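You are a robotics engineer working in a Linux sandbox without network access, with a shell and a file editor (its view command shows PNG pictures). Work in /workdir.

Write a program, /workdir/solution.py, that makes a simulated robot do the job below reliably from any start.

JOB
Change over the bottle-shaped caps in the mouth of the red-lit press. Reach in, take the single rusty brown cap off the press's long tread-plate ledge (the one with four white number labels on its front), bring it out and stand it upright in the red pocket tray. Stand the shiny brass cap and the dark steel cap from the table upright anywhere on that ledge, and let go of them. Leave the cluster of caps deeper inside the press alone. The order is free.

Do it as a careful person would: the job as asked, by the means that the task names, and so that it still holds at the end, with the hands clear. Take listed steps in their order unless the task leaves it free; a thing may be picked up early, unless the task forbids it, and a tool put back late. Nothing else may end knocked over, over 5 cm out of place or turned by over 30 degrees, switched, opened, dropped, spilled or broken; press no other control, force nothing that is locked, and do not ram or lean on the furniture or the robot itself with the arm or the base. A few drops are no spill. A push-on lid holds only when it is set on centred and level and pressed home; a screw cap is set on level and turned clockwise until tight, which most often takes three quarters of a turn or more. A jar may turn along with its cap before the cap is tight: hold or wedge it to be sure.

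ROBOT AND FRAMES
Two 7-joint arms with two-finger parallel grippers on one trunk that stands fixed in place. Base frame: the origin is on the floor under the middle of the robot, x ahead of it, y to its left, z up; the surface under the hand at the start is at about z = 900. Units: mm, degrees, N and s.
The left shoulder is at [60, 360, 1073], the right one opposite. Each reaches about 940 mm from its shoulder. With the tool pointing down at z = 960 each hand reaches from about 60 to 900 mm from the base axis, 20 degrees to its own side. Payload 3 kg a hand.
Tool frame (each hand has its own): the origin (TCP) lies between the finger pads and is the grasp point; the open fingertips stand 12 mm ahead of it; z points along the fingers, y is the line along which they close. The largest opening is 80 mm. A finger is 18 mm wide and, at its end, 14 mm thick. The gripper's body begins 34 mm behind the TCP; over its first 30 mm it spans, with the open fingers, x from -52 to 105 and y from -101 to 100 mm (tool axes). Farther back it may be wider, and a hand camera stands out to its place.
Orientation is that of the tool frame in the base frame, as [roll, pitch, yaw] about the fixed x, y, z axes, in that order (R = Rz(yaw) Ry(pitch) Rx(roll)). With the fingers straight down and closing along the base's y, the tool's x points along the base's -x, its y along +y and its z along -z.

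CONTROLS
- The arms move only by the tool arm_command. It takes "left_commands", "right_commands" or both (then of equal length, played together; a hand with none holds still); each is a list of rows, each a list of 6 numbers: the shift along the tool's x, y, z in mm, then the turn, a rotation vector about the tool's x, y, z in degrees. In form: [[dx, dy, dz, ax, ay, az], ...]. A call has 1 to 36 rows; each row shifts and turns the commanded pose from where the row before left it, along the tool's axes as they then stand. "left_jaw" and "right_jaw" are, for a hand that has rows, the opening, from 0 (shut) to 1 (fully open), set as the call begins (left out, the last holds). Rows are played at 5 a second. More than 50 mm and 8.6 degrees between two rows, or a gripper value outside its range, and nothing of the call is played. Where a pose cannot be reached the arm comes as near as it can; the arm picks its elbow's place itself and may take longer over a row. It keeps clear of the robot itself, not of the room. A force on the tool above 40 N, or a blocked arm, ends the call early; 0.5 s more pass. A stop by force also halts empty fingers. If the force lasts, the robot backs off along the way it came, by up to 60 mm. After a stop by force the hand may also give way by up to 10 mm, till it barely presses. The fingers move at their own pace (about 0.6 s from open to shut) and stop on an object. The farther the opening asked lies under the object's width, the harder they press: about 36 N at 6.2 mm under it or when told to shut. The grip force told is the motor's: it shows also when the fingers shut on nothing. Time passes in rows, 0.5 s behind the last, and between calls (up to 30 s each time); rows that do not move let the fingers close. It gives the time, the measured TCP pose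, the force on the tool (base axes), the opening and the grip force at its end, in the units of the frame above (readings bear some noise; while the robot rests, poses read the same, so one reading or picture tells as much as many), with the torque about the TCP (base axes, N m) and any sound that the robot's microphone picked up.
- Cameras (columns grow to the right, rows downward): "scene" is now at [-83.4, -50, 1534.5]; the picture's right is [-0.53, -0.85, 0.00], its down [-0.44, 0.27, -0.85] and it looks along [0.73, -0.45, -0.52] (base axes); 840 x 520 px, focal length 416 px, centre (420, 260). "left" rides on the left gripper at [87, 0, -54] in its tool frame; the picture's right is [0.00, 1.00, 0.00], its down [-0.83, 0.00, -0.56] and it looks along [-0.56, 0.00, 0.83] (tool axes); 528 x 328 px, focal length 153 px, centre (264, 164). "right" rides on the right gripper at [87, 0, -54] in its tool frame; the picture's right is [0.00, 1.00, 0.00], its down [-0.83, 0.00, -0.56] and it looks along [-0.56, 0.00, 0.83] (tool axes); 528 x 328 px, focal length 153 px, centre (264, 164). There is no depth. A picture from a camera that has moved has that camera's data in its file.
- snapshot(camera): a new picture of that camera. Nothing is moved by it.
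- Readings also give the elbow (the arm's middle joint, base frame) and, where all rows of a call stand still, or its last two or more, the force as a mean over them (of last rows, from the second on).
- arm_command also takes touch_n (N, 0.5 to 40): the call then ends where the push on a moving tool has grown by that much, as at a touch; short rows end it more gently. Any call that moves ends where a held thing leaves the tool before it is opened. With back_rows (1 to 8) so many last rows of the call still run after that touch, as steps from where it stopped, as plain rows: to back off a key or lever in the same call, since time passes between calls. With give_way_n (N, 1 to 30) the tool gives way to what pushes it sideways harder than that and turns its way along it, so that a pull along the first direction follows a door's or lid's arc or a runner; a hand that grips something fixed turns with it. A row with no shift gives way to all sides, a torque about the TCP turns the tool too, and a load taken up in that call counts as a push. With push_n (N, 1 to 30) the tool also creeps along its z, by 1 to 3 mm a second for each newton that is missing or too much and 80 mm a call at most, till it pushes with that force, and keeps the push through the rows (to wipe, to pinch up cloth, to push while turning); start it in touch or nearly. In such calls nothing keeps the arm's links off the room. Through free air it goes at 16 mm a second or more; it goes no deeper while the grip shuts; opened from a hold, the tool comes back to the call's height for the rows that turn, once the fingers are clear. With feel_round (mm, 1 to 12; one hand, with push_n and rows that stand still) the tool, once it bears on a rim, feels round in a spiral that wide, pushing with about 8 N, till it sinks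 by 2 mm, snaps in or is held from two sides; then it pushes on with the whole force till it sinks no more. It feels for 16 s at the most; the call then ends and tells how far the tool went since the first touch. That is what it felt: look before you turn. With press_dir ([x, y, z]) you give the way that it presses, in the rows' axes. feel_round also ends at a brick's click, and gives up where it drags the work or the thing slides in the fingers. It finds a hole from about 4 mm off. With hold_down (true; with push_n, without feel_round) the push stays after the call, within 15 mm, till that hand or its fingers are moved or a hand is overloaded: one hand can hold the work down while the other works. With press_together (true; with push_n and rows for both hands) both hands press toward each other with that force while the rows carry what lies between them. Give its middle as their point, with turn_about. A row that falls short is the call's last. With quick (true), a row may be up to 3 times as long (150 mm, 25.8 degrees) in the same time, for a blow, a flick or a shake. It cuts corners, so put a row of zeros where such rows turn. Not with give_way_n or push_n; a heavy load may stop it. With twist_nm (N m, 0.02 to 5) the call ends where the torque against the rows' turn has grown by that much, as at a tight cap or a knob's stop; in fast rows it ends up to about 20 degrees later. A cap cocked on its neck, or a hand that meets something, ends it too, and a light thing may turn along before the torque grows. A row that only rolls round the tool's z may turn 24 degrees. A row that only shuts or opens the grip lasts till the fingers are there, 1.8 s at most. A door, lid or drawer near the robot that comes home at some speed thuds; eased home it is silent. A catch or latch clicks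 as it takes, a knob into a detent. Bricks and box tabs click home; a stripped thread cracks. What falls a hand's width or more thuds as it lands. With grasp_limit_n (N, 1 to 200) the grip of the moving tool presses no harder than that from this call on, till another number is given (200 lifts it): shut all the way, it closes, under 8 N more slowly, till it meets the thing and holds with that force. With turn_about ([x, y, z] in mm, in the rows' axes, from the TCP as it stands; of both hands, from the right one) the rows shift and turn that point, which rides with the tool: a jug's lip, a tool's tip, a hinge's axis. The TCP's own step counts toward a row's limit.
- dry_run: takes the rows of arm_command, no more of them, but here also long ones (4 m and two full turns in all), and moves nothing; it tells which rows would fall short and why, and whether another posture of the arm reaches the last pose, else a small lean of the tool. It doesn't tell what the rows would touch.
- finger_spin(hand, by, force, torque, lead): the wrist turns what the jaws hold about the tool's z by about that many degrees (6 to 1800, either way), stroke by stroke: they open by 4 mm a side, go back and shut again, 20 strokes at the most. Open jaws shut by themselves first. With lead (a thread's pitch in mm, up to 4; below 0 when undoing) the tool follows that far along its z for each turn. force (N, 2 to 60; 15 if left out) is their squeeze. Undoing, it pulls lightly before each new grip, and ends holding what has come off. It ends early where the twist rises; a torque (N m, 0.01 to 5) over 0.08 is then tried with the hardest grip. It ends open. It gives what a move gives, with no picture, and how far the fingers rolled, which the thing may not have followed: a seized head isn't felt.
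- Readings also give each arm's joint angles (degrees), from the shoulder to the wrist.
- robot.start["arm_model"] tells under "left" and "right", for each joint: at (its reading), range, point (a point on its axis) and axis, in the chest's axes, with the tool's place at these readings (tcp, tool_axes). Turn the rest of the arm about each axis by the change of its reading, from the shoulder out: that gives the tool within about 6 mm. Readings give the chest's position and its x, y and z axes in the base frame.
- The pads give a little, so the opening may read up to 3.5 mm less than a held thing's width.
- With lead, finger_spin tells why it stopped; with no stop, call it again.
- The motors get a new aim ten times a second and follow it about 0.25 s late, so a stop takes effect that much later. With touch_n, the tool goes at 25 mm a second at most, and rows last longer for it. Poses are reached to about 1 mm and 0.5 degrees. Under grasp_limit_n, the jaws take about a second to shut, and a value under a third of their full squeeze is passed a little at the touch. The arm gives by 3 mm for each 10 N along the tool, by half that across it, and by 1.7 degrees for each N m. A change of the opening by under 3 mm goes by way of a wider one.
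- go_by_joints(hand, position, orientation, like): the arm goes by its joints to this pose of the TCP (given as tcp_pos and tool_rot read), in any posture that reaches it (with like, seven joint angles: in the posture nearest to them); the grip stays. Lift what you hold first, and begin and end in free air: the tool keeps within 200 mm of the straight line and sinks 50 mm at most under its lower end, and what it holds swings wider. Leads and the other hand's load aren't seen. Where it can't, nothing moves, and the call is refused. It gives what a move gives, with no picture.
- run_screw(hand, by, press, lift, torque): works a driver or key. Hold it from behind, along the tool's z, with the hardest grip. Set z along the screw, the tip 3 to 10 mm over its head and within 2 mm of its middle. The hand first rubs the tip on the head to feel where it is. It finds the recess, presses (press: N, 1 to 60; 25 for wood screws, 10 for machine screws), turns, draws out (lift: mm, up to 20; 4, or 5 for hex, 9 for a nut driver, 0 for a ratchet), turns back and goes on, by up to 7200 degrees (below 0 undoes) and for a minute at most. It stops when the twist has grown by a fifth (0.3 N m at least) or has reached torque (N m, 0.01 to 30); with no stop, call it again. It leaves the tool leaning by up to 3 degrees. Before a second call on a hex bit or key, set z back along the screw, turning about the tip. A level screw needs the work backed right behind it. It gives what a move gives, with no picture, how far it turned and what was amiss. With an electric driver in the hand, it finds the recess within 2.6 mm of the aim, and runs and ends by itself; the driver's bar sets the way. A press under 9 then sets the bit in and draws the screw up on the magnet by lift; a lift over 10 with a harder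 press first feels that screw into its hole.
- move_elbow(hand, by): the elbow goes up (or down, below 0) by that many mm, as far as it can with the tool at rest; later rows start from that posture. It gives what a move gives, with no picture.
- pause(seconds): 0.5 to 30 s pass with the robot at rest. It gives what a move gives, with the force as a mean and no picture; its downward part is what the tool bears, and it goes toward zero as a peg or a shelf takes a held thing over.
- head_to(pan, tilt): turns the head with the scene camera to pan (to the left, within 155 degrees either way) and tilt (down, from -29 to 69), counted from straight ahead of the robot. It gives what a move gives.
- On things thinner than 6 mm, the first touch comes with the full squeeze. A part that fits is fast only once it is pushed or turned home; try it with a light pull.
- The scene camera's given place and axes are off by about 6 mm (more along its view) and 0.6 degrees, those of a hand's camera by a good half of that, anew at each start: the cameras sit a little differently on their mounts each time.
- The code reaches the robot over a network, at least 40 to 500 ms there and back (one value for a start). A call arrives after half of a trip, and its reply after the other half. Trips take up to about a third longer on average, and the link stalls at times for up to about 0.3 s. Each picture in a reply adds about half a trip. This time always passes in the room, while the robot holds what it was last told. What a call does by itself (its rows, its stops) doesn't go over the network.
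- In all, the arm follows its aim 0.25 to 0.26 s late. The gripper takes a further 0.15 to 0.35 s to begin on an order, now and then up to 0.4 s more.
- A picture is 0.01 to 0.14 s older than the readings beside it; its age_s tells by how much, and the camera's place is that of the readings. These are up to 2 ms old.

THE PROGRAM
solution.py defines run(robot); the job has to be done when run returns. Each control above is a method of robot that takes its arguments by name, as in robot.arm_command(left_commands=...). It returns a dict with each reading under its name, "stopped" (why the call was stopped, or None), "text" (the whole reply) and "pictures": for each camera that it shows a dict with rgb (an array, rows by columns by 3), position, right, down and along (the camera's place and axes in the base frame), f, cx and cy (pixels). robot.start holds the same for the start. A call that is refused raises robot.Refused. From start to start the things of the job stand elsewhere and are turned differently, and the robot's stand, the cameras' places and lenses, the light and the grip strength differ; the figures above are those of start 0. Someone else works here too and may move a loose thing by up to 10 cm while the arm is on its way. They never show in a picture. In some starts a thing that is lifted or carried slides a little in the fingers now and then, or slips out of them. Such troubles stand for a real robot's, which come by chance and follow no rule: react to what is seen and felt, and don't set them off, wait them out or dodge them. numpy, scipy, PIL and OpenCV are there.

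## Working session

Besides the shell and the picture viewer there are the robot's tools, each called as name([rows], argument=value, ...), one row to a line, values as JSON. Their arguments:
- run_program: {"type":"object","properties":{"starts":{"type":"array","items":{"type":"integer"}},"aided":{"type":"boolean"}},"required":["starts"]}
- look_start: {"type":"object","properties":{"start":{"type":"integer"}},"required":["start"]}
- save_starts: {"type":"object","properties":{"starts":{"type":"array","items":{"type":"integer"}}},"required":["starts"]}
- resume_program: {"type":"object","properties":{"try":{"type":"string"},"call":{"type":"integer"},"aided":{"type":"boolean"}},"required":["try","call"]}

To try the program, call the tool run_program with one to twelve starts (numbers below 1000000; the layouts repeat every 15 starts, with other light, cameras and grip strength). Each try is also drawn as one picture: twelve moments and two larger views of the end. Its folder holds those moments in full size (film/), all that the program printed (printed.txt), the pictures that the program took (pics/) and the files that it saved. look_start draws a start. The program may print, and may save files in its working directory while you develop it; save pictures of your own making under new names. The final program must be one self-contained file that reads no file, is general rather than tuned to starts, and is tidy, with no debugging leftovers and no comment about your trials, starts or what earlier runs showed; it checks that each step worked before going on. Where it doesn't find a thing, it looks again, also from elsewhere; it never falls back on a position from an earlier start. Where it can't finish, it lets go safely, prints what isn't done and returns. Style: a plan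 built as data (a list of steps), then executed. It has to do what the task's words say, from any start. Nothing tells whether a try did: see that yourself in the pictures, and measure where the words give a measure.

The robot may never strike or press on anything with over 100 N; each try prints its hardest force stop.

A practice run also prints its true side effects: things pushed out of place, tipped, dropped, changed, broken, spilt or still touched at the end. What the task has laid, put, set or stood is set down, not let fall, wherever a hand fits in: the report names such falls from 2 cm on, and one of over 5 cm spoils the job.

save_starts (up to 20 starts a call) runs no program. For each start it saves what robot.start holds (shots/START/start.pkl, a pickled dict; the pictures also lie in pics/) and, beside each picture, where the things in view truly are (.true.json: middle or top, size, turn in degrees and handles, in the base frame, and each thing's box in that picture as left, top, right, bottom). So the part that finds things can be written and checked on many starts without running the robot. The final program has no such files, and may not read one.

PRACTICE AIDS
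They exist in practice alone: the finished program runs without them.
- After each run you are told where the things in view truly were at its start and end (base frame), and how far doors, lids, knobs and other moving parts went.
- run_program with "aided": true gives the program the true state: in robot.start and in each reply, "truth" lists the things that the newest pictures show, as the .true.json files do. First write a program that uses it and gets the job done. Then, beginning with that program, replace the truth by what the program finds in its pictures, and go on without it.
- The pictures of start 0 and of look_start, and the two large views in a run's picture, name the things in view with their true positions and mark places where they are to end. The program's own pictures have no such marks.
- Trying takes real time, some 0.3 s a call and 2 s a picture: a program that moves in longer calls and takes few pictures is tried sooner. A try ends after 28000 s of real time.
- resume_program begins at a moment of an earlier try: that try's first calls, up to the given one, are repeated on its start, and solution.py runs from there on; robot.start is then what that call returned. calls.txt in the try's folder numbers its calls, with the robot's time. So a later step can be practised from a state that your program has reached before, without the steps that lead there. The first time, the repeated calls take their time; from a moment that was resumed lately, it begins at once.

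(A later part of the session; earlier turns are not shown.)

View /tmp/m1.png

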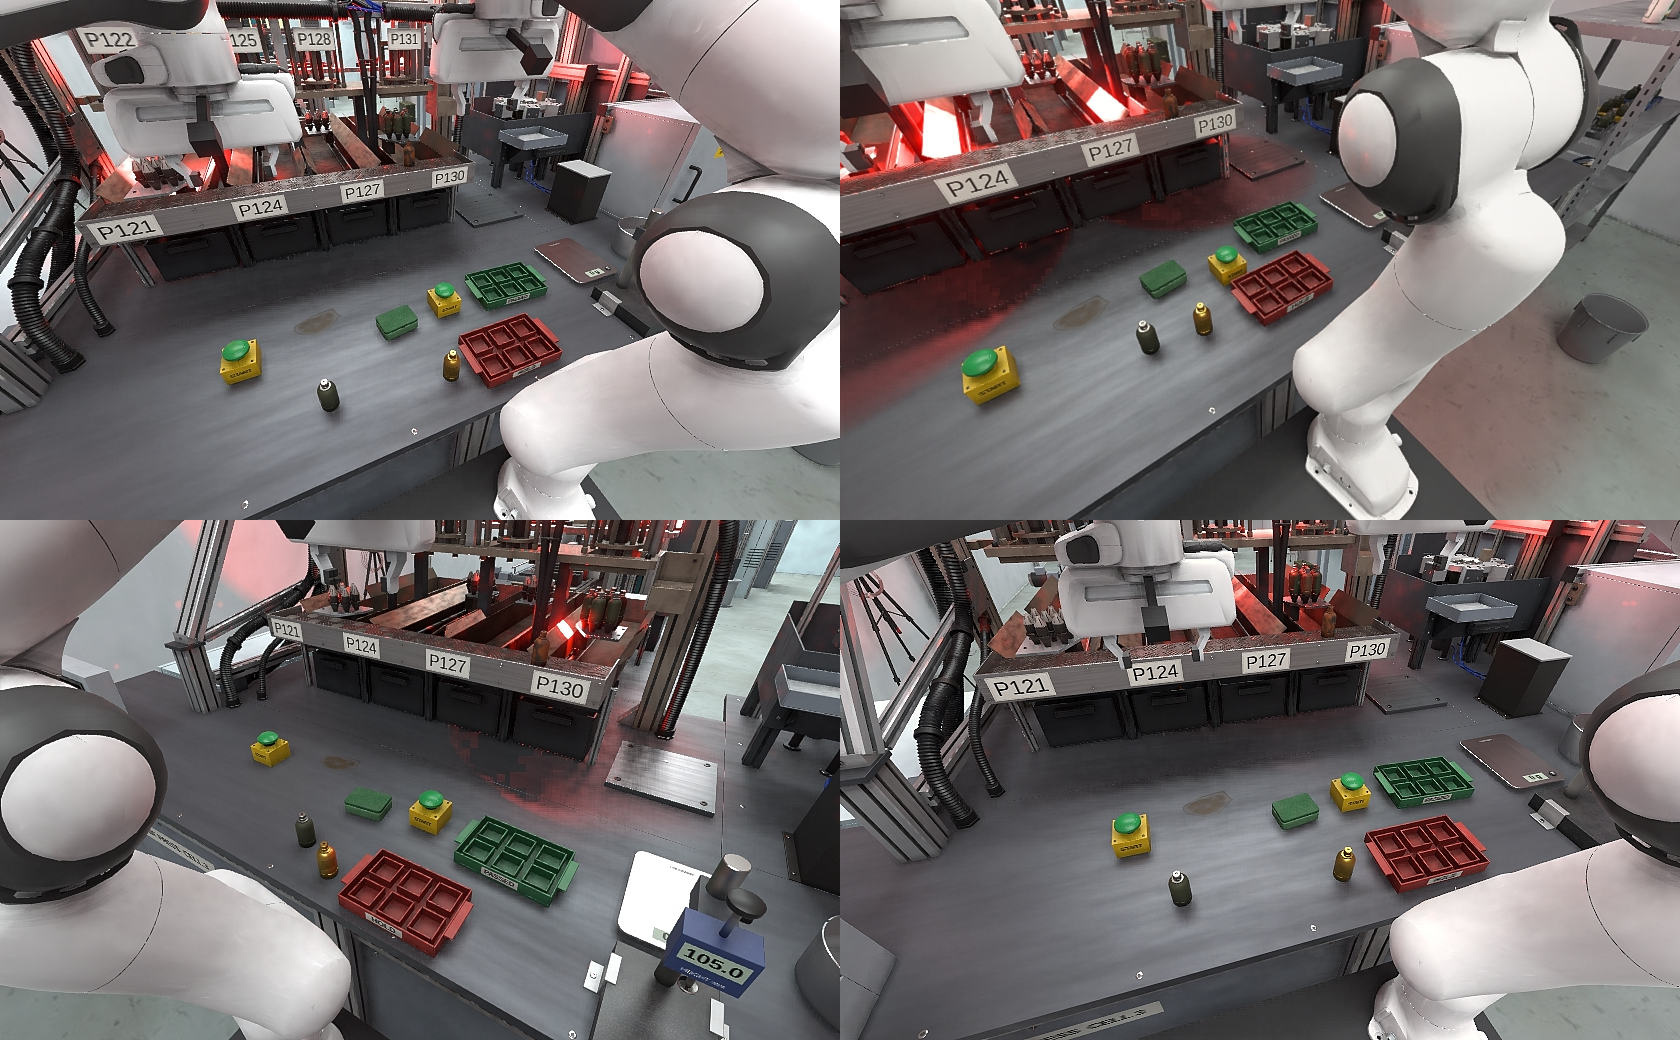

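View /tmp/m2.png

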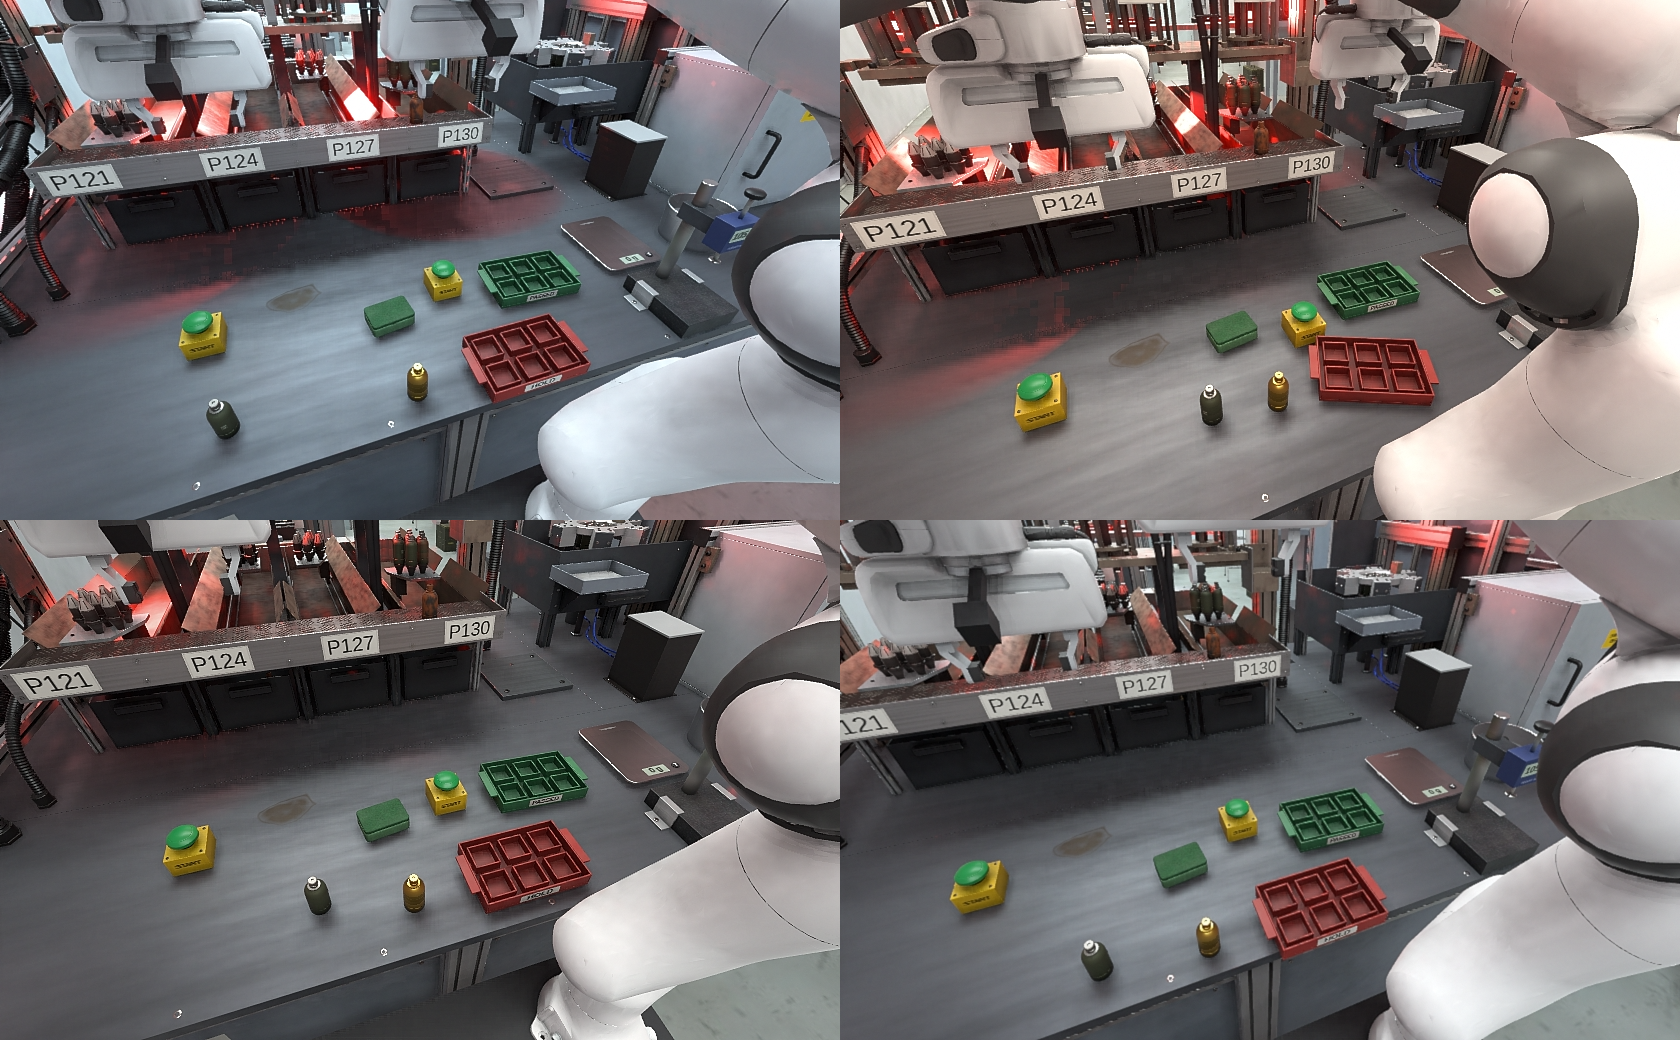

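```bash
cd /workdir; cat > dev/exlib.py <<'E'
import numpy as np, pickle, time, os
from scipy.spatial.transform import Rotation as Rot
def rpy(a): return Rot.from_euler('xyz',a,degrees=True).as_matrix()
def torpy(R): return Rot.from_matrix(R).as_euler('xyz',degrees=True).tolist()
def tilted(az,tilt,up=True):
    a,t=np.radians([az,tilt])
    z=np.array([np.sin(t)*np.cos(a),np.sin(t)*np.sin(a),-np.cos(t)])
    x=np.array([np.cos(t)*np.cos(a),np.cos(t)*np.sin(a),np.sin(t)])*(1 if up else -1)
    return np.column_stack([x,np.cross(z,x),z])
class X:
    def __init__(s,robot): s.r=robot; s.last=robot.start; s.log=[]
    def note(s,name,o):
        s.last=o if 'right_tcp_pos' in o else s.last
        s.log.append((name,o)); print(name,o.get('stopped'),list(o.get('pictures',{})),{k:o.get(k) for k in ['clock','left_tcp_pos','right_tcp_pos']})
        return o
    def pose(s,h): return np.array(s.last[h+'_tcp_pos']),rpy(s.last[h+'_tool_rot'])
    def rows(s,h,p,R,step=45,turn=8):
        p0,R0=s.pose(h); p=np.array(p,float)
        rv=Rot.from_matrix(R0.T@R).as_rotvec()
        n=int(max(1,np.ceil(np.linalg.norm(p-p0)/step),np.ceil(np.degrees(np.linalg.norm(rv))/turn)))
        return [list((R0@Rot.from_rotvec(rv*i/n).as_matrix()).T@(p-p0)/n)+list(np.degrees(rv)/n) for i in range(n)]
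    def go(s,h,p,R,name='go',step=45,**k):
        rows=[[float(v) for v in r] for r in s.rows(h,p,R,step)]
        return s.note(name,s.r.arm_command(**{h+'_commands':rows},**k))
    def save(s): pickle.dump(s.log,open('log.pkl','wb'))
E
cat dev/exlib.py > solution.py; cat >> solution.py <<'E'
def run(robot):
    x=X(robot); print(os.getcwd(), os.listdir('.'))
    try:
        o=x.go('left',[300,450,1350],tilted(0,0,False),'l'); print(o['text'])
        x.go('right',[300,-650,1450],tilted(0,0,False),'r')
        for pan,tilt in [(-10,15),(-30,30),(20,30)]:
            o=x.note('head',robot.head_to(pan=pan,tilt=tilt))
        print(o['text'])
        x.note('snap',robot.snapshot(camera='scene'))
        for y,z in [(-650,1350),(-470,1350),(-470,1250),(-280,1350),(-100,1350),(-100,1450)]:
            x.go('right',[660,y,z],tilted(0,35,False),'view')
        o=robot.dry_run(right_commands=[[0,0,600,0,0,0]]); print(o)
        x.go('right',[450,-470,1250],tilted(0,0,False),'back')
        x.go('right',[470,-470,1050],tilted(0,-20,False),'tray')
        x.go('right',[430,-250,1050],tilted(0,-20,False),'caps')
    finally: x.save()
E
```

```text
(no output)
```

run_program(starts=[0], aided=true)

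```text
start 0: the program ran to its end; ended at 28 s after 16 calls; force stops 0; side effects: none; picture: runs/002_start0/film.png
truly, at the start (base frame, mm): rusty cap middle [953.0, -471.0, 1205.0], turned -89.0 degrees; pocket tray middle [415.0, -480.0, 915.0], turned -90.0 degrees; brass master cap middle [376.0, -324.0, 939.0], turned 42.0 degrees; tread plate ledge top [905.0, -150.0, 1166.0], turned -90.0 degrees; stock steel cap middle [418.0, -185.0, 939.0], turned 136.0 degrees
truly, at the end (base frame, mm): rusty cap middle [953.0, -471.0, 1205.0], turned -89.0 degrees; pocket tray middle [415.0, -480.0, 915.0], turned -90.0 degrees; brass master cap middle [376.0, -324.0, 939.0], turned 42.0 degrees; tread plate ledge top [905.0, -150.0, 1166.0], turned -90.0 degrees; stock steel cap middle [418.0, -185.0, 939.0], turned 136.0 degrees; right start button middle [535.0, -405.0, 962.0], slid to -0.0 (shut 0.0, open 4.0); scouring sponge middle [595.0, -260.0, 916.0]; ring lift switch middle [260.0, 540.0, 987.0], turned to 0.0 degrees (shut 0.0, open 60.0); left start button middle [535.0, 105.0, 962.0], slid to -0.0 (shut 0.0, open 4.0); red light switch middle [260.0, 640.0, 987.0], turned to 60.0 degrees (shut 0.0, open 60.0); park button middle [140.0, 610.0, 984.0], slid to -0.0 (shut 0.0, open 4.0); pocket tray middle [613.0, -610.0, 915.0], turned -93.0 degrees
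truly, parts that move: ring lift switch turns from 0 (shut) to 60 (open) degrees: 0 at the start, 0 to 0 on the way, 0 at the end; red light switch turns from 0 (shut) to 60 (open) degrees: 60 at the start, 60 to 60 on the way, 60 at the end; gauge plunger slides from 0 (shut) to 32 (open) mm: -0 at the start, -0 to -0 on the way, -0 at the end; park button slides from 0 (shut) to 4 (open) mm: -0 at the start, -0 to -0 on the way, -0 at the end; right start button slides from 0 (shut) to 4 (open) mm: -0 at the start, -0 to -0 on the way, -0 at the end; left start button slides from 0 (shut) to 4 (open) mm: -0 at the start, -0 to -0 on the way, -0 at the end
ft_tcp_pos': [299.0, 451.2, 1349.7], 'right_tcp_pos': [660.5, -469.1, 1349.0]}
view None [] {'clock': 16.1, 'left_tcp_pos': [298.8, 451.5, 1349.7], 'right_tcp_pos': [657.7, -470.7, 1252.1]}
view None [] {'clock': 17.9, 'left_tcp_pos': [298.9, 451.0, 1349.8], 'right_tcp_pos': [662.2, -277.4, 1347.7]}
view None [] {'clock': 19.4, 'left_tcp_pos': [298.5, 450.9, 1350.0], 'right_tcp_pos': [659.2, -102.5, 1350.0]}
view None [] {'clock': 20.8, 'left_tcp_pos': [298.8, 451.1, 1349.8], 'right_tcp_pos': [660.3, -99.6, 1450.6]}
{'stopped': None, 'text': 'right hand would fall short: row 1 (row 1: the arm is stretched; short by 150.0 mm and 0.0 degrees; no clear posture reaches the last pose from here)', 'right hand would fall short': 'row 1 (row 1: the arm is stretched; short by 150.0 mm and 0.0 degrees; no clear posture reaches the last pose from here)', 'truth': [{'name': 'rusty cap', 'centre': [953.0, -471.0, 1205.0], 'size': [37.0, 36.0, 78.0], 'yaw': -89.0, 'tilt': 0, 'foot_top_z': [1166.0, 1244.0]}, {'name': 'pocket tray', 'centre': [415.0, -480.0, 915.0], 'size': [232.0, 136.0, 30.0], 'yaw': -90.0, 'tilt': 0, 'foot_top_z':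 [900.0, 930.0]}, {'name': 'brass master cap', 'centre': [376.0, -324.0, 939.0], 'size': [37.0, 36.0, 78.0], 'yaw': 42.0, 'tilt': 0, 'foot_top_z': [900.0, 978.0]}, {'name': 'tread plate ledge', 'top': [905.0, -150.0, 1166.0], 'size': [960.0, 120.0], 'yaw': -90.0}, {'name': 'stock steel cap', 'centre': [418.0, -185.0, 939.0], 'size': [37.0, 36.0, 78.0], 'yaw': 136.0, 'tilt': 0, 'foot_top_z': [900.0, 978.0]}, {'name': 'ring lift switch', 'centre': [260.0, 540.0, 987.0], 'handles': [[260.0, 540.0, 994.0]], 'moves': 'turns', 'axis': [0.0, 0.0, -1.0], 'pivot': [260.0, 540.0, 975.0], 'now': 0.0, 'shut_open': [0.0, 60.0]}, {'name': 'red light switch', 'centre': [260.0, 640.0, 987.0], 'handles': [[260.0, 640.0, 994.0]], 'moves': 'turns', 'axis': [0.0, 0.0, -1.0], 'pivot': [260.0, 640.0, 975.0], 'now': 60.0, 'shut_open': [0.0, 60.0]}, {'name': 'park button', 'centre': [140.0, 610.0, 984.0], 'handles': [[140.0, 610.0, 990.0]], 'moves': 'slides', 'axis': [0.0, 0.0, -1.0], 'now': -0.0, 'shut_open': [0.0, 4.0]}], 'pictures': {}}
back None [] {'clock': 24.3, 'left_tcp_pos': [298.9, 451.1, 1349.7], 'right_tcp_pos': [449.1, -469.7, 1244.8]}
tray None [] {'clock': 26.2, 'left_tcp_pos': [299.1, 451.4, 1349.7], 'right_tcp_pos': [471.5, -471.2, 1052.7]}
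caps None [] {'clock': 28.2, 'left_tcp_pos': [298.8, 450.8, 1349.9], 'right_tcp_pos': [429.1, -247.1, 1050.1]}
```

```bash
cd /workdir; ls -R runs/002_start0 | head -40; head -c 2500 runs/002_start0/printed.txt; cat runs/002_start0/calls.txt | cut -c1-200 | head -20
cat dev/exlib.py > solution.py; cat >> solution.py <<'E'
def run(robot):
    x=X(robot)
    def snap(c): x.note('snap',robot.snapshot(camera=c))
    try:
        x.go('left',[300,450,1350],tilted(0,0,False),'l')
        x.go('right',[300,-650,1450],tilted(0,0,False),'r')
        for pan,tilt in [(-10,15),(-30,30),(30,30)]:
            o=x.note('head',robot.head_to(pan=pan,tilt=tilt)); snap('scene')
        for y,z in [(-650,1350),(-470,1350),(-470,1250),(-280,1350),(-100,1350),(-100,1450)]:
            x.go('right',[660,y,z],tilted(0,35,False),'view'); snap('right')
        x.go('right',[450,-470,1250],tilted(0,0,False),'back')
        x.go('right',[470,-470,1050],tilted(0,-20,False),'tray'); snap('right')
        x.go('right',[430,-250,1050],tilted(0,-20,False),'caps'); snap('right')
    finally: x.save()
E
```

```text
runs/002_start0:
calls.txt
film
film.png
log.pkl
pics
printed.txt
solution.py

runs/002_start0/film:
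00_0s.png
01_0s.png
02_5s.png
03_5s.png
04_10s.png
05_10s.png
06_16s.png
07_16s.png
08_24s.png
09_24s.png
10_28s.png
11_28s.png

runs/002_start0/pics:
000_left.json
000_left.png
000_right.json
000_right.png
000_scene.json
000_scene.png
007_scene.json
007_scene.png
/workdir/runs/002_start0 ['.link', 'solution.py', 'printed.txt', 'pics']
l None [] {'clock': 3.1, 'left_tcp_pos': [299.4, 451.9, 1349.6], 'right_tcp_pos': [365.4, -409.8, 1395.8]}
clock: 3.1
left_tcp_pos: [299.4, 451.9, 1349.6]
left_tool_rot: [-179.8, 0.0, 179.9]
left_wrist_force: [0.7, -0.7, 0.5]
left_wrist_torque: [0.0, 0.01, 0.03]
left_grip_width: 79.9
left_grasp_force: 0.1
left_joint angles: [38.2, -55.7, -23.5, 114.6, -21.4, 117.0, 14.2]
left_elbow: [-91.2, 522.4, 1313.0]
right_tcp_pos: [365.4, -409.8, 1395.8]
right_tool_rot: [-180.0, 0.0, -180.0]
right_wrist_force: [-0.6, -0.4, 0.2]
right_wrist_torque: [0.04, 0.02, 0.03]
right_grip_width: 80.1
right_grasp_force: 0.1
right_joint angles: [4.3, -33.6, -7.3, 101.1, -4.4, 112.3, -3.4]
right_elbow: [-47.2, -381.0, 1378.9]
left joints allow a turn about the tool's z of: [360.0, -240.0]
chest position: [0.2, -0.2, 1073.0]
chest axes: [[1.0, 0.0, -0.0001], [0.0, 1.0, 0.0003], [0.0001, -0.0003, 1.0]]
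head pan, tilt: [-31.8, 31.4]
r None [] {'clock': 5.2, 'left_tcp_pos': [299.5, 451.5, 1349.9], 'right_tcp_pos': [301.7, -649.6, 1449.1]}
head None [] {'clock': 6.7, 'left_tcp_pos': [299.4, 451.7, 1349.8], 'right_tcp_pos': [301.8, -649.5, 1449.1]}
head None [] {'clock': 8.2, 'left_tcp_pos': [299.4, 451.7, 1349.8], 'right_tcp_pos': [301.8, -649.5, 1449.1]}
head None [] {'clock': 10.0, 'left_tcp_pos': [299.4, 451.7, 1349.8], 'right_tcp_pos': [301.8, -649.5, 1449.1]}
clock: 10.0
left_tcp_pos: [299.4, 451.7, 1349.8]
left_tool_rot: [-180.0, 0.0, -180.0]
left_wrist_force: [0.0, 0.5, 0.0]
left_wrist_torque: [0.01, 0.02, -0.01]
left_grip_width: 79.9
left_grasp_force: 0.1
left_joint angles: [38.1, -55.6, -23.3, 114.6, -21.5, 117.0, 14.3]
left_elbow: [-91.1, 520.7, 1311.8]
right_tcp_pos: [301.8, -649.5, 1449.1]
right_tool_rot: [-180.0, 0.0, -180.0]
right_wrist_force: [0.4, -0.5, 0.1]
right_wrist_torque: [0.03, 0.02, -0.01]
right_grip_width: 80.1
right_grasp_force: 0.0
right_joint angles: [1.6, -21.3, -33.5, 76.9, -13.4, 120.4, -36.9]
right_elbow: [12.3, -406.1, 1390.5]
chest position: [0.1, 0.1, 1073.0]
chest axes: [[1.0, 0.0, 0.0], [0.0, 1.0, 0.0], [0.0, 0.0, 1.0]]
head pan, tilt: [20.0, 30.0]
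snap None ['scene'] {'clock': None, 'left_tcp_pos': None, 'right_tcp_pos': None}
view None [] {'clock': 13.0, 'left_tcp_pos': [299.1, 451.7, 1349.9], 'right_tcp_pos': [658.2, -650.5, 1352.2]}
view None [] {'clock': 14.8, 'left_tcp_pos': [299.0, 451.2, 1349.7], 'right_tcp_pos': [660.5, -469.1, 1349.0]}
view None [] {'clock': 16.1, 'lef1 3.1 s arm_command
2 5.2 s arm_command
3 6.7 s head_to
4 8.2 s head_to
5 10.0 s head_to
6 10.3 s snapshot
7 13.0 s arm_command
8 14.8 s arm_command
9 16.1 s arm_command
10 17.9 s arm_command
11 19.4 s arm_command
12 20.8 s arm_command
13 21.1 s dry_run
14 24.3 s arm_command
15 26.2 s arm_command
16 28.2 s arm_command
```

run_program(starts=[0], aided=true)

```text
start 0: the program ran to its end; ended at 32 s after 25 calls; force stops 0; side effects: none; picture: runs/003_start0/film.png
truly, at the start (base frame, mm): rusty cap middle [953.0, -471.0, 1205.0], turned -89.0 degrees; pocket tray middle [415.0, -480.0, 915.0], turned -90.0 degrees; brass master cap middle [376.0, -324.0, 939.0], turned 42.0 degrees; tread plate ledge top [905.0, -150.0, 1166.0], turned -90.0 degrees; stock steel cap middle [418.0, -185.0, 939.0], turned 136.0 degrees
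truly, at the end (base frame, mm): pocket tray middle [415.0, -480.0, 915.0], turned -90.0 degrees; brass master cap middle [376.0, -324.0, 939.0], turned 42.0 degrees; tread plate ledge top [905.0, -150.0, 1166.0], turned -90.0 degrees; stock steel cap middle [418.0, -185.0, 939.0], turned 136.0 degrees; right start button middle [535.0, -405.0, 962.0], slid to -0.0 (shut 0.0, open 4.0); scouring sponge middle [595.0, -260.0, 916.0]; ring lift switch middle [260.0, 540.0, 987.0], turned to 0.0 degrees (shut 0.0, open 60.0); left start button middle [535.0, 105.0, 962.0], slid to -0.0 (shut 0.0, open 4.0); red light switch middle [260.0, 640.0, 987.0], turned to 60.0 degrees (shut 0.0, open 60.0); park button middle [140.0, 610.0, 984.0], slid to -0.0 (shut 0.0, open 4.0); pocket tray middle [613.0, -610.0, 915.0], turned -93.0 degrees
truly, parts that move: ring lift switch turns from 0 (shut) to 60 (open) degrees: 0 at the start, 0 to 0 on the way, 0 at the end; red light switch turns from 0 (shut) to 60 (open) degrees: 60 at the start, 60 to 60 on the way, 60 at the end; gauge plunger slides from 0 (shut) to 32 (open) mm: -0 at the start, -0 to -0 on the way, -0 at the end; park button slides from 0 (shut) to 4 (open) mm: -0 at the start, -0 to -0 on the way, -0 at the end; right start button slides from 0 (shut) to 4 (open) mm: -0 at the start, -0 to -0 on the way, -0 at the end; left start button slides from 0 (shut) to 4 (open) mm: -0 at the start, -0 to -0 on the way, -0 at the end
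l None [] {'clock': 3.1, 'left_tcp_pos': [299.4, 451.9, 1349.6], 'right_tcp_pos': [365.4, -409.8, 1395.8]}
r None [] {'clock': 5.2, 'left_tcp_pos': [299.5, 451.5, 1349.9], 'right_tcp_pos': [301.7, -649.6, 1449.1]}
head None [] {'clock': 6.7, 'left_tcp_pos': [299.4, 451.7, 1349.8], 'right_tcp_pos': [301.8, -649.5, 1449.1]}
snap None ['scene'] {'clock': None, 'left_tcp_pos': None, 'right_tcp_pos': None}
head None [] {'clock': 8.6, 'left_tcp_pos': [299.4, 451.7, 1349.8], 'right_tcp_pos': [301.8, -649.5, 1449.1]}
snap None ['scene'] {'clock': None, 'left_tcp_pos': None, 'right_tcp_pos': None}
head None [] {'clock': 10.9, 'left_tcp_pos': [299.4, 451.7, 1349.8], 'right_tcp_pos': [301.8, -649.5, 1449.1]}
snap None ['scene'] {'clock': None, 'left_tcp_pos': None, 'right_tcp_pos': None}
view None [] {'clock': 13.9, 'left_tcp_pos': [299.0, 451.6, 1349.9], 'right_tcp_pos': [658.3, -649.9, 1352.3]}
snap None ['right'] {'clock': None, 'left_tcp_pos': None, 'right_tcp_pos': None}
view None [] {'clock': 15.9, 'left_tcp_pos': [299.3, 451.1, 1349.8], 'right_tcp_pos': [659.4, -470.2, 1348.3]}
snap None ['right'] {'clock': None, 'left_tcp_pos': None, 'right_tcp_pos': None}
view None [] {'clock': 17.6, 'left_tcp_pos': [299.2, 451.4, 1349.7], 'right_tcp_pos': [659.4, -470.4, 1251.9]}
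snap None ['right'] {'clock': None, 'left_tcp_pos': None, 'right_tcp_pos': None}
view None [] {'clock': 19.8, 'left_tcp_pos': [299.2, 451.1, 1349.8], 'right_tcp_pos': [663.1, -277.9, 1349.5]}
snap None ['right'] {'clock': None, 'left_tcp_pos': None, 'right_tcp_pos': None}
view None [] {'clock': 21.8, 'left_tcp_pos': [299.1, 451.1, 1349.8], 'right_tcp_pos': [658.3, -102.0, 1349.3]}
snap None ['right'] {'clock': None, 'left_tcp_pos': None, 'right_tcp_pos': None}
view None [] {'clock': 23.6, 'left_tcp_pos': [299.2, 451.3, 1349.7], 'right_tcp_pos': [660.8, -100.2, 1450.9]}
snap None ['right'] {'clock': None, 'left_tcp_pos': None, 'right_tcp_pos': None}
back None [] {'clock': 27.0, 'left_tcp_pos': [299.4, 451.4, 1349.7], 'right_tcp_pos': [449.4, -471.1, 1249.3]}
tray None [] {'clock': 28.8, 'left_tcp_pos': [298.4, 451.7, 1350.0], 'right_tcp_pos': [471.3, -471.0, 1052.8]}
snap None ['right'] {'clock': None, 'left_tcp_pos': None, 'right_tcp_pos': None}
caps None [] {'clock': 31.7, 'left_tcp_pos': [299.2, 451.6, 1349.8], 'right_tcp_pos': [430.5, -248.2, 1051.1]}
snap None ['right'] {'clock': None, 'left_tcp_pos': None, 'right_tcp_pos': None}
```

```bash
cd /workdir; ls runs/003_start0/pics/*.png; cat > dev/mont.py <<'E'
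import sys
from PIL import Image, ImageDraw
def mont(files,cols,out,scale=1):
    ims=[Image.open(f).convert('RGB') if isinstance(f,str) else Image.fromarray(f) for f in files]
    ims=[i.resize((int(i.width*scale),int(i.height*scale)),Image.LANCZOS) if scale!=1 else i for i in ims]
    w=max(i.width for i in ims);h=max(i.height for i in ims)
    M=Image.new('RGB',(w*cols,h*((len(ims)+cols-1)//cols)))
    for k,i in enumerate(ims): M.paste(i,(w*(k%cols),h*(k//cols)))
    M.save(out)
if __name__=='__main__': mont(sys.argv[4:],int(sys.argv[1]),sys.argv[3],float(sys.argv[2]))
E
cd runs/003_start0/pics; python3 ../../../dev/mont.py 2 1 /tmp/a.png $(ls *scene.png | tail -3); python3 ../../../dev/mont.py 3 1 /tmp/b.png $(ls *right.png | tail -8)
```

```text
runs/003_start0/pics/000_left.png
runs/003_start0/pics/000_right.png
runs/003_start0/pics/000_scene.png
runs/003_start0/pics/005_scene.png
runs/003_start0/pics/007_scene.png
runs/003_start0/pics/009_scene.png
runs/003_start0/pics/011_right.png
runs/003_start0/pics/013_right.png
runs/003_start0/pics/016_right.png
runs/003_start0/pics/018_right.png
runs/003_start0/pics/020_right.png
runs/003_start0/pics/023_right.png
runs/003_start0/pics/027_right.png
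runs/003_start0/pics/029_right.png
```

View /tmp/a.png

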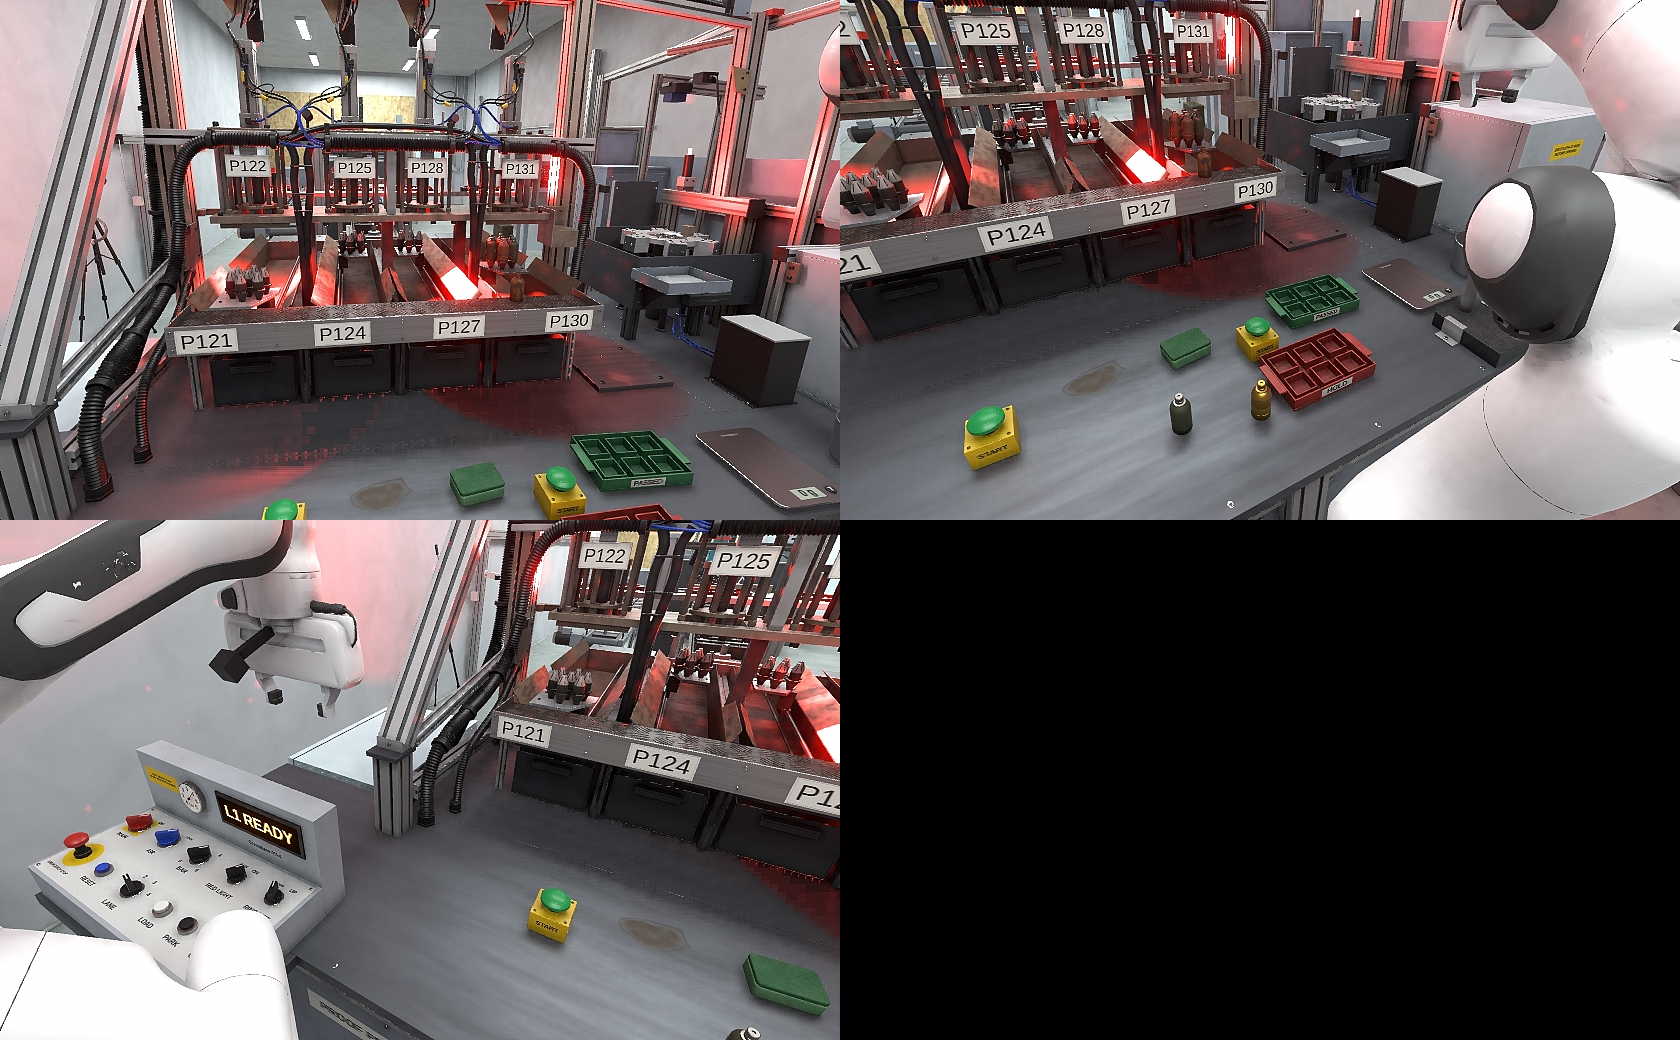

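View /tmp/b.png

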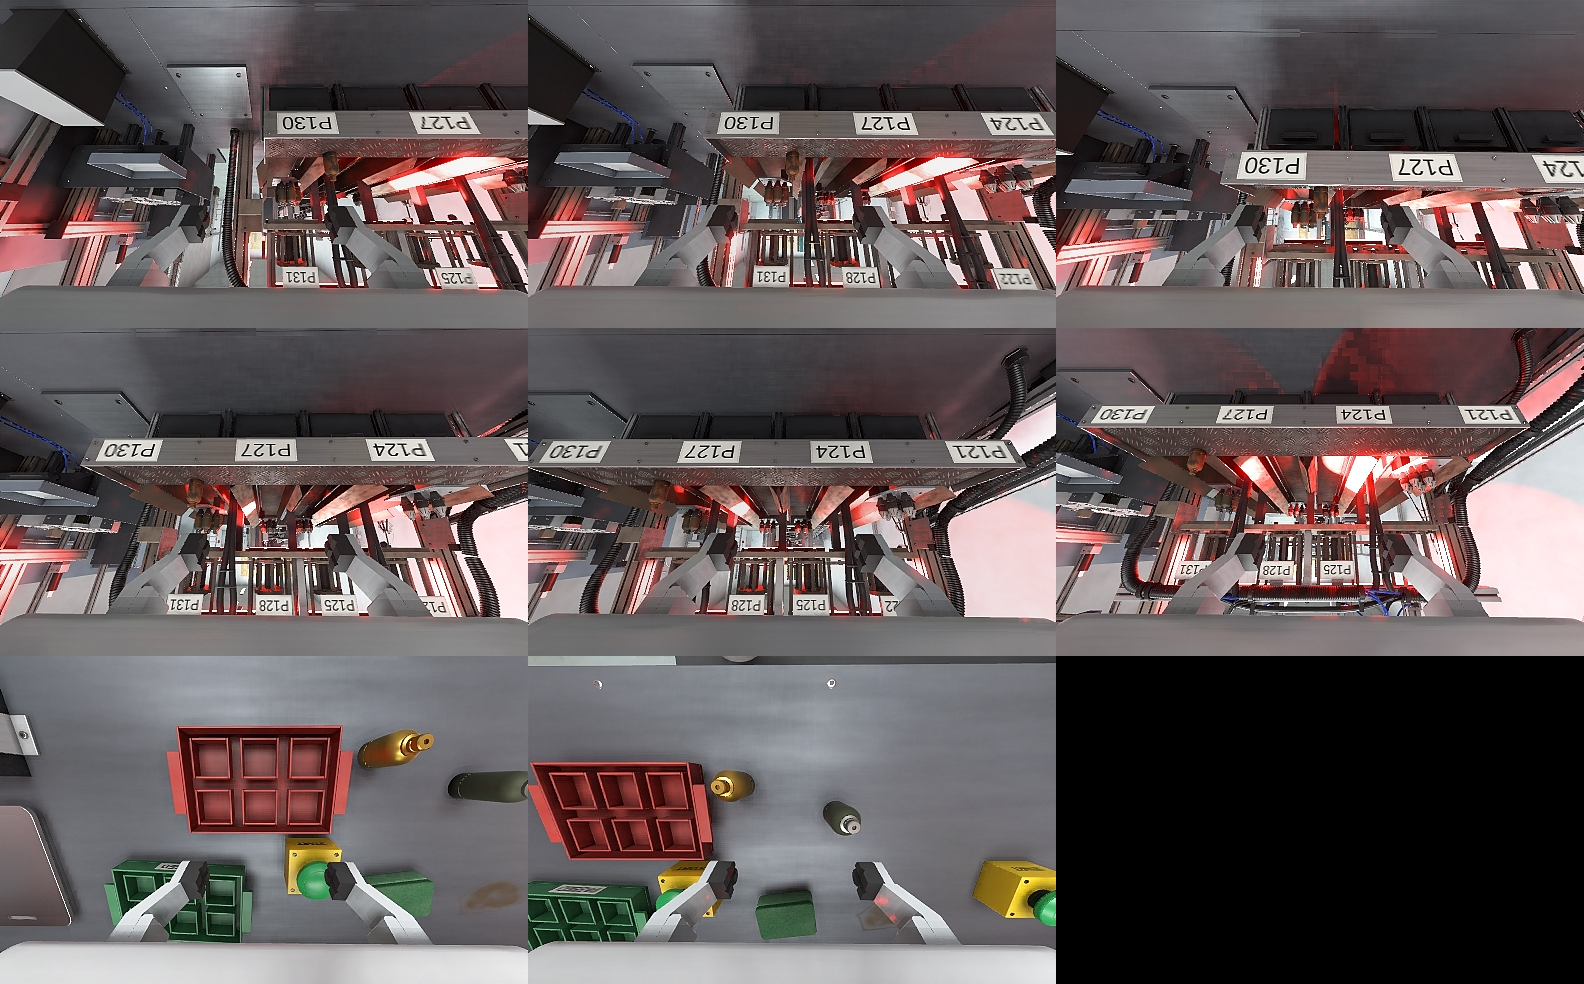

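```bash
cd /workdir; cat > dev/geo.py <<'E'
import numpy as np, pickle, cv2, json
from PIL import Image
def load(path):
    j=json.load(open(path.replace('.png','.json'))); p={k:(np.array(v) if isinstance(v,list) else v) for k,v in j.items()}
    p['rgb']=np.array(Image.open(path).convert('RGB')); return p
def proj(p,P):
    d=np.asarray(P,float)-p['position']; z=d@p['along']
    return np.stack([p['cx']+p['f']*(d@p['right'])/z,p['cy']+p['f']*(d@p['down'])/z],-1),z
def ray(p,u,v):
    d=p['along']+np.multiply.outer((np.asarray(u)-p['cx'])/p['f'],p['right'])+np.multiply.outer((np.asarray(v)-p['cy'])/p['f'],p['down']); return d
def warp(p,P):
    uv,z=proj(p,P); uv=uv.astype(np.float32)-0.5; uv[z<=1]=-10
    return cv2.remap(p['rgb'],uv[...,0],uv[...,1],cv2.INTER_CUBIC)
def xplane(x,y0,y1,z0,z1,s):
    Y,Z=np.meshgrid(np.arange(y0,y1,-s),np.arange(z1,z0,-s)); return np.stack([np.full_like(Y,x),Y,Z],-1).astype(float)
def zplane(z,x0,x1,y0,y1,s):
    Y,X=np.meshgrid(np.arange(y0,y1,-s),np.arange(x1,x0,-s)); return np.stack([X,Y,np.full_like(Y,z)],-1).astype(float)
E
cat > /tmp/ps.py <<'E'
import sys; sys.path.insert(0,'/workdir/dev')
from geo import *
import glob
fs=sorted(glob.glob('/workdir/runs/003_start0/pics/*right.png'))[1:7]
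ps=[load(f) for f in fs]
ref=load('/workdir/runs/003_start0/pics/005_scene.png')
for p in ps: print(p['position'])
# reference: virtual camera at ps[4] looking along +x
out=[]
for r in (1,4):
    c=ps[r]['position']; f=330
    U,V=np.meshgrid(np.arange(-420,420),np.arange(-260,260))
    D=np.stack([np.ones_like(U),-U/f,-V/f],-1).astype(float)
    xs=1/np.linspace(1/220,1/1000,120)
    costs=[]
    for d in xs:
        P=c+D*d
        ims=[warp(p,P).astype(np.float32) for p in ps]
        cs=[]
        for k,i in enumerate(ims):
            if k==r: continue
            e=np.minimum(np.abs(i-ims[r]).sum(-1),120); e[i.sum(-1)==0]=120
            cs.append(cv2.blur(e,(9,9)))
        cs=np.sort(cs,0); costs.append(cs[:3].mean(0))
    X=c[0]+xs[np.argmin(costs,0)]
    col=cv2.applyColorMap(np.clip((X-800)/500*255,0,255).astype(np.uint8),cv2.COLORMAP_TURBO)[...,::-1].copy()
    for k in range(11):
        cv2.rectangle(col,(k*76,0),(k*76+76,18),cv2.applyColorMap(np.array([[k*25.5]],np.uint8),cv2.COLORMAP_TURBO)[0,0,::-1].tolist(),-1); cv2.putText(col,str(800+50*k),(k*76+10,14),0,.5,(255,255,255))
    out.append(np.hstack([ims[r].astype(np.uint8),col])); np.save(f'/tmp/X{r}.npy',X)
Image.fromarray(np.vstack(out)).save('/tmp/a.png')
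E
python3 /tmp/ps.py
```

```text
[ 555.9 -649.5 1346.6]
[ 557.  -470.2 1343.7]
[ 556.9 -471.3 1246.2]
[ 560.4 -277.9 1344.2]
[ 555.9 -102.3 1343.5]
[ 557.8 -100.6 1446.7]
```

View /tmp/a.png

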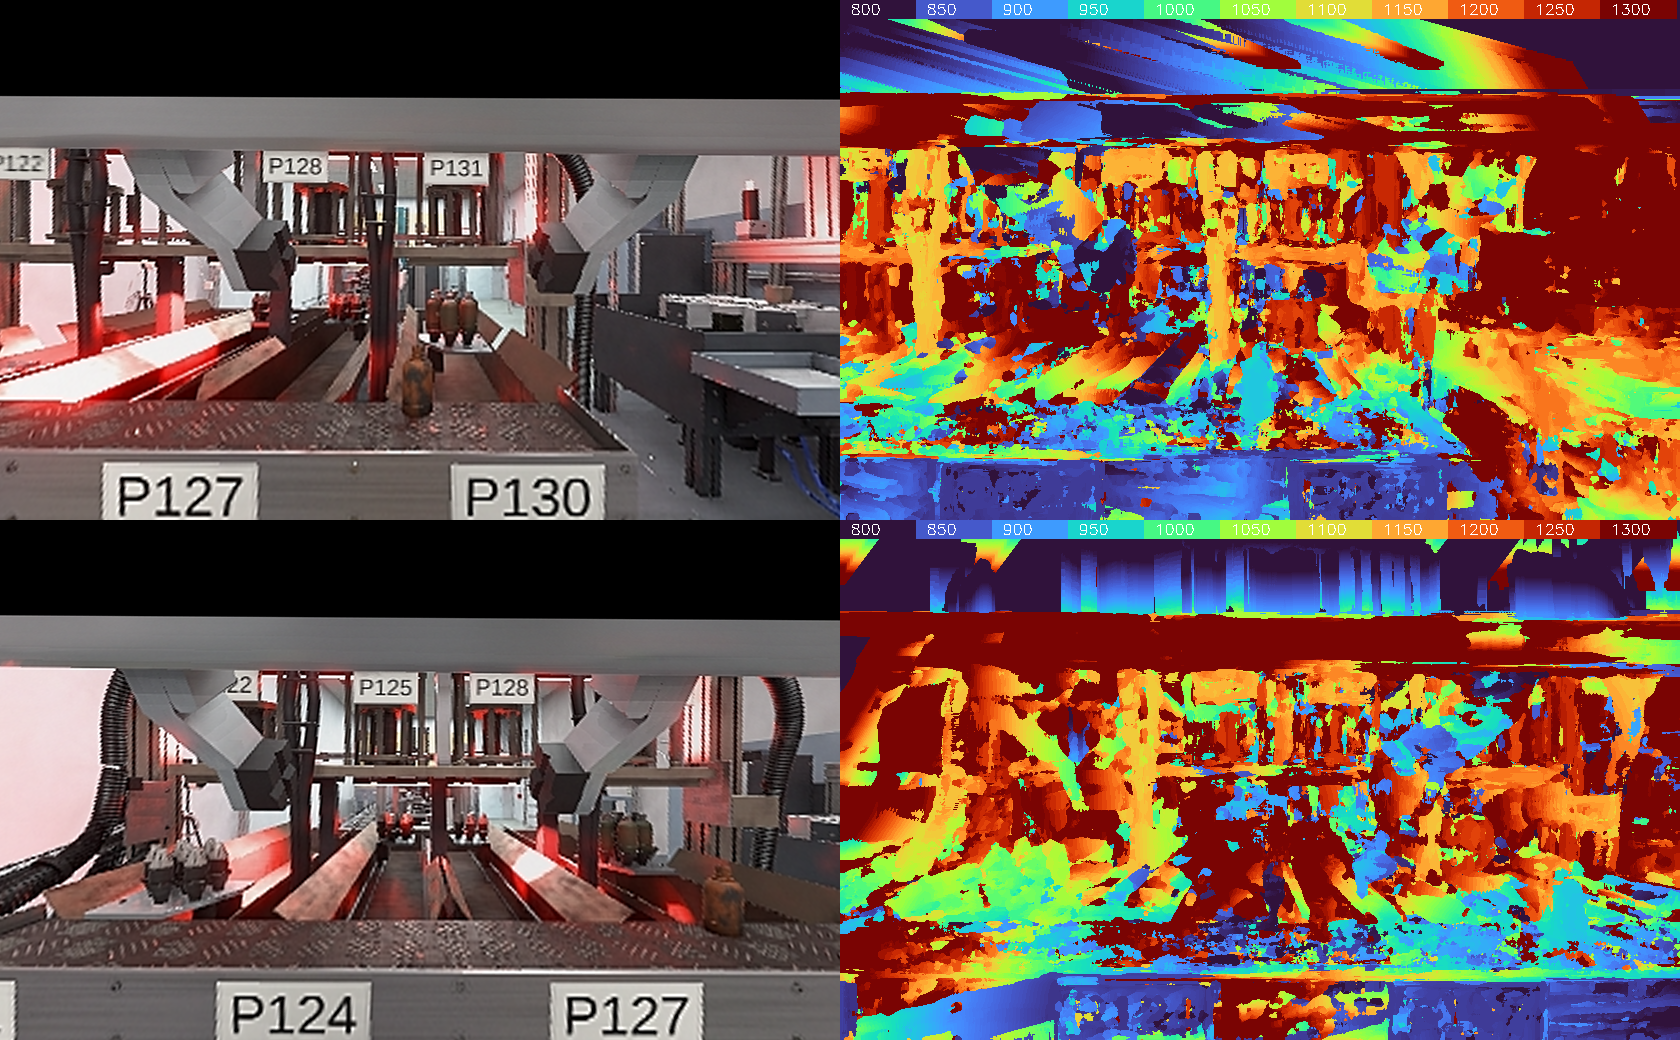

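```bash
cd /workdir; cat > /tmp/r.py <<'E'
import sys; sys.path.insert(0,'/workdir/dev')
from geo import *
import glob
fs=sorted(glob.glob('/workdir/runs/003_start0/pics/*right.png'))[1:]
ps=[load(f) for f in fs]
ref=load('/workdir/runs/003_start0/pics/005_scene.png')
def grid(im,a0,b0,s,step=50):
    im=im.copy()
    for a in range(int(a0//step*step),int(a0-im.shape[1]*s),-step):
        u=int((a0-a)/s); cv2.line(im,(u,0),(u,8),(0,255,255)); cv2.putText(im,str(a),(u-12,20),0,.35,(0,255,255))
    for b in range(int(b0//step*step),int(b0-im.shape[0]*s),-step):
        v=int((b0-b)/s); cv2.line(im,(0,v),(8,v),(0,255,255)); cv2.putText(im,str(b),(10,v+4),0,.35,(0,255,255))
    return im
o=[]
for p in [ps[4],ref]:
    o.append(grid(warp(p,xplane(845,400,-700,1070,1200,.75)),400,1200,.75))
for p in [ps[5],ps[1],ref]:
    o.append(grid(warp(p,zplane(1166,810,1030,400,-700,.75)),400,1030,.75))
Image.fromarray(np.vstack(o)).save('/tmp/a.png')
# find best x for the label plane
for x in range(825,866,5):
    a=[cv2.cvtColor(warp(p,xplane(x,-300,-620,1100,1160,1.)),7).astype(float) for p in ps[:5]]
    print(x,[round(np.corrcoef(a[1].ravel(),b.ravel())[0,1],3) for b in a])
E
python3 /tmp/r.py
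```

```text
825 [np.float64(0.803), np.float64(1.0), np.float64(0.899), np.float64(0.742), np.float64(0.65)]
830 [np.float64(0.887), np.float64(1.0), np.float64(0.92), np.float64(0.93), np.float64(0.829)]
835 [np.float64(0.615), np.float64(1.0), np.float64(0.773), np.float64(0.718), np.float64(0.604)]
840 [np.float64(0.513), np.float64(1.0), np.float64(0.599), np.float64(0.553), np.float64(0.495)]
845 [np.float64(0.438), np.float64(1.0), np.float64(0.475), np.float64(0.481), np.float64(0.484)]
850 [np.float64(0.308), np.float64(1.0), np.float64(0.365), np.float64(0.4), np.float64(0.396)]
855 [np.float64(0.353), np.float64(1.0), np.float64(0.32), np.float64(0.432), np.float64(0.344)]
860 [np.float64(0.401), np.float64(1.0), np.float64(0.318), np.float64(0.456), np.float64(0.301)]
865 [np.float64(0.316), np.float64(1.0), np.float64(0.339), np.float64(0.402), np.float64(0.248)]
```

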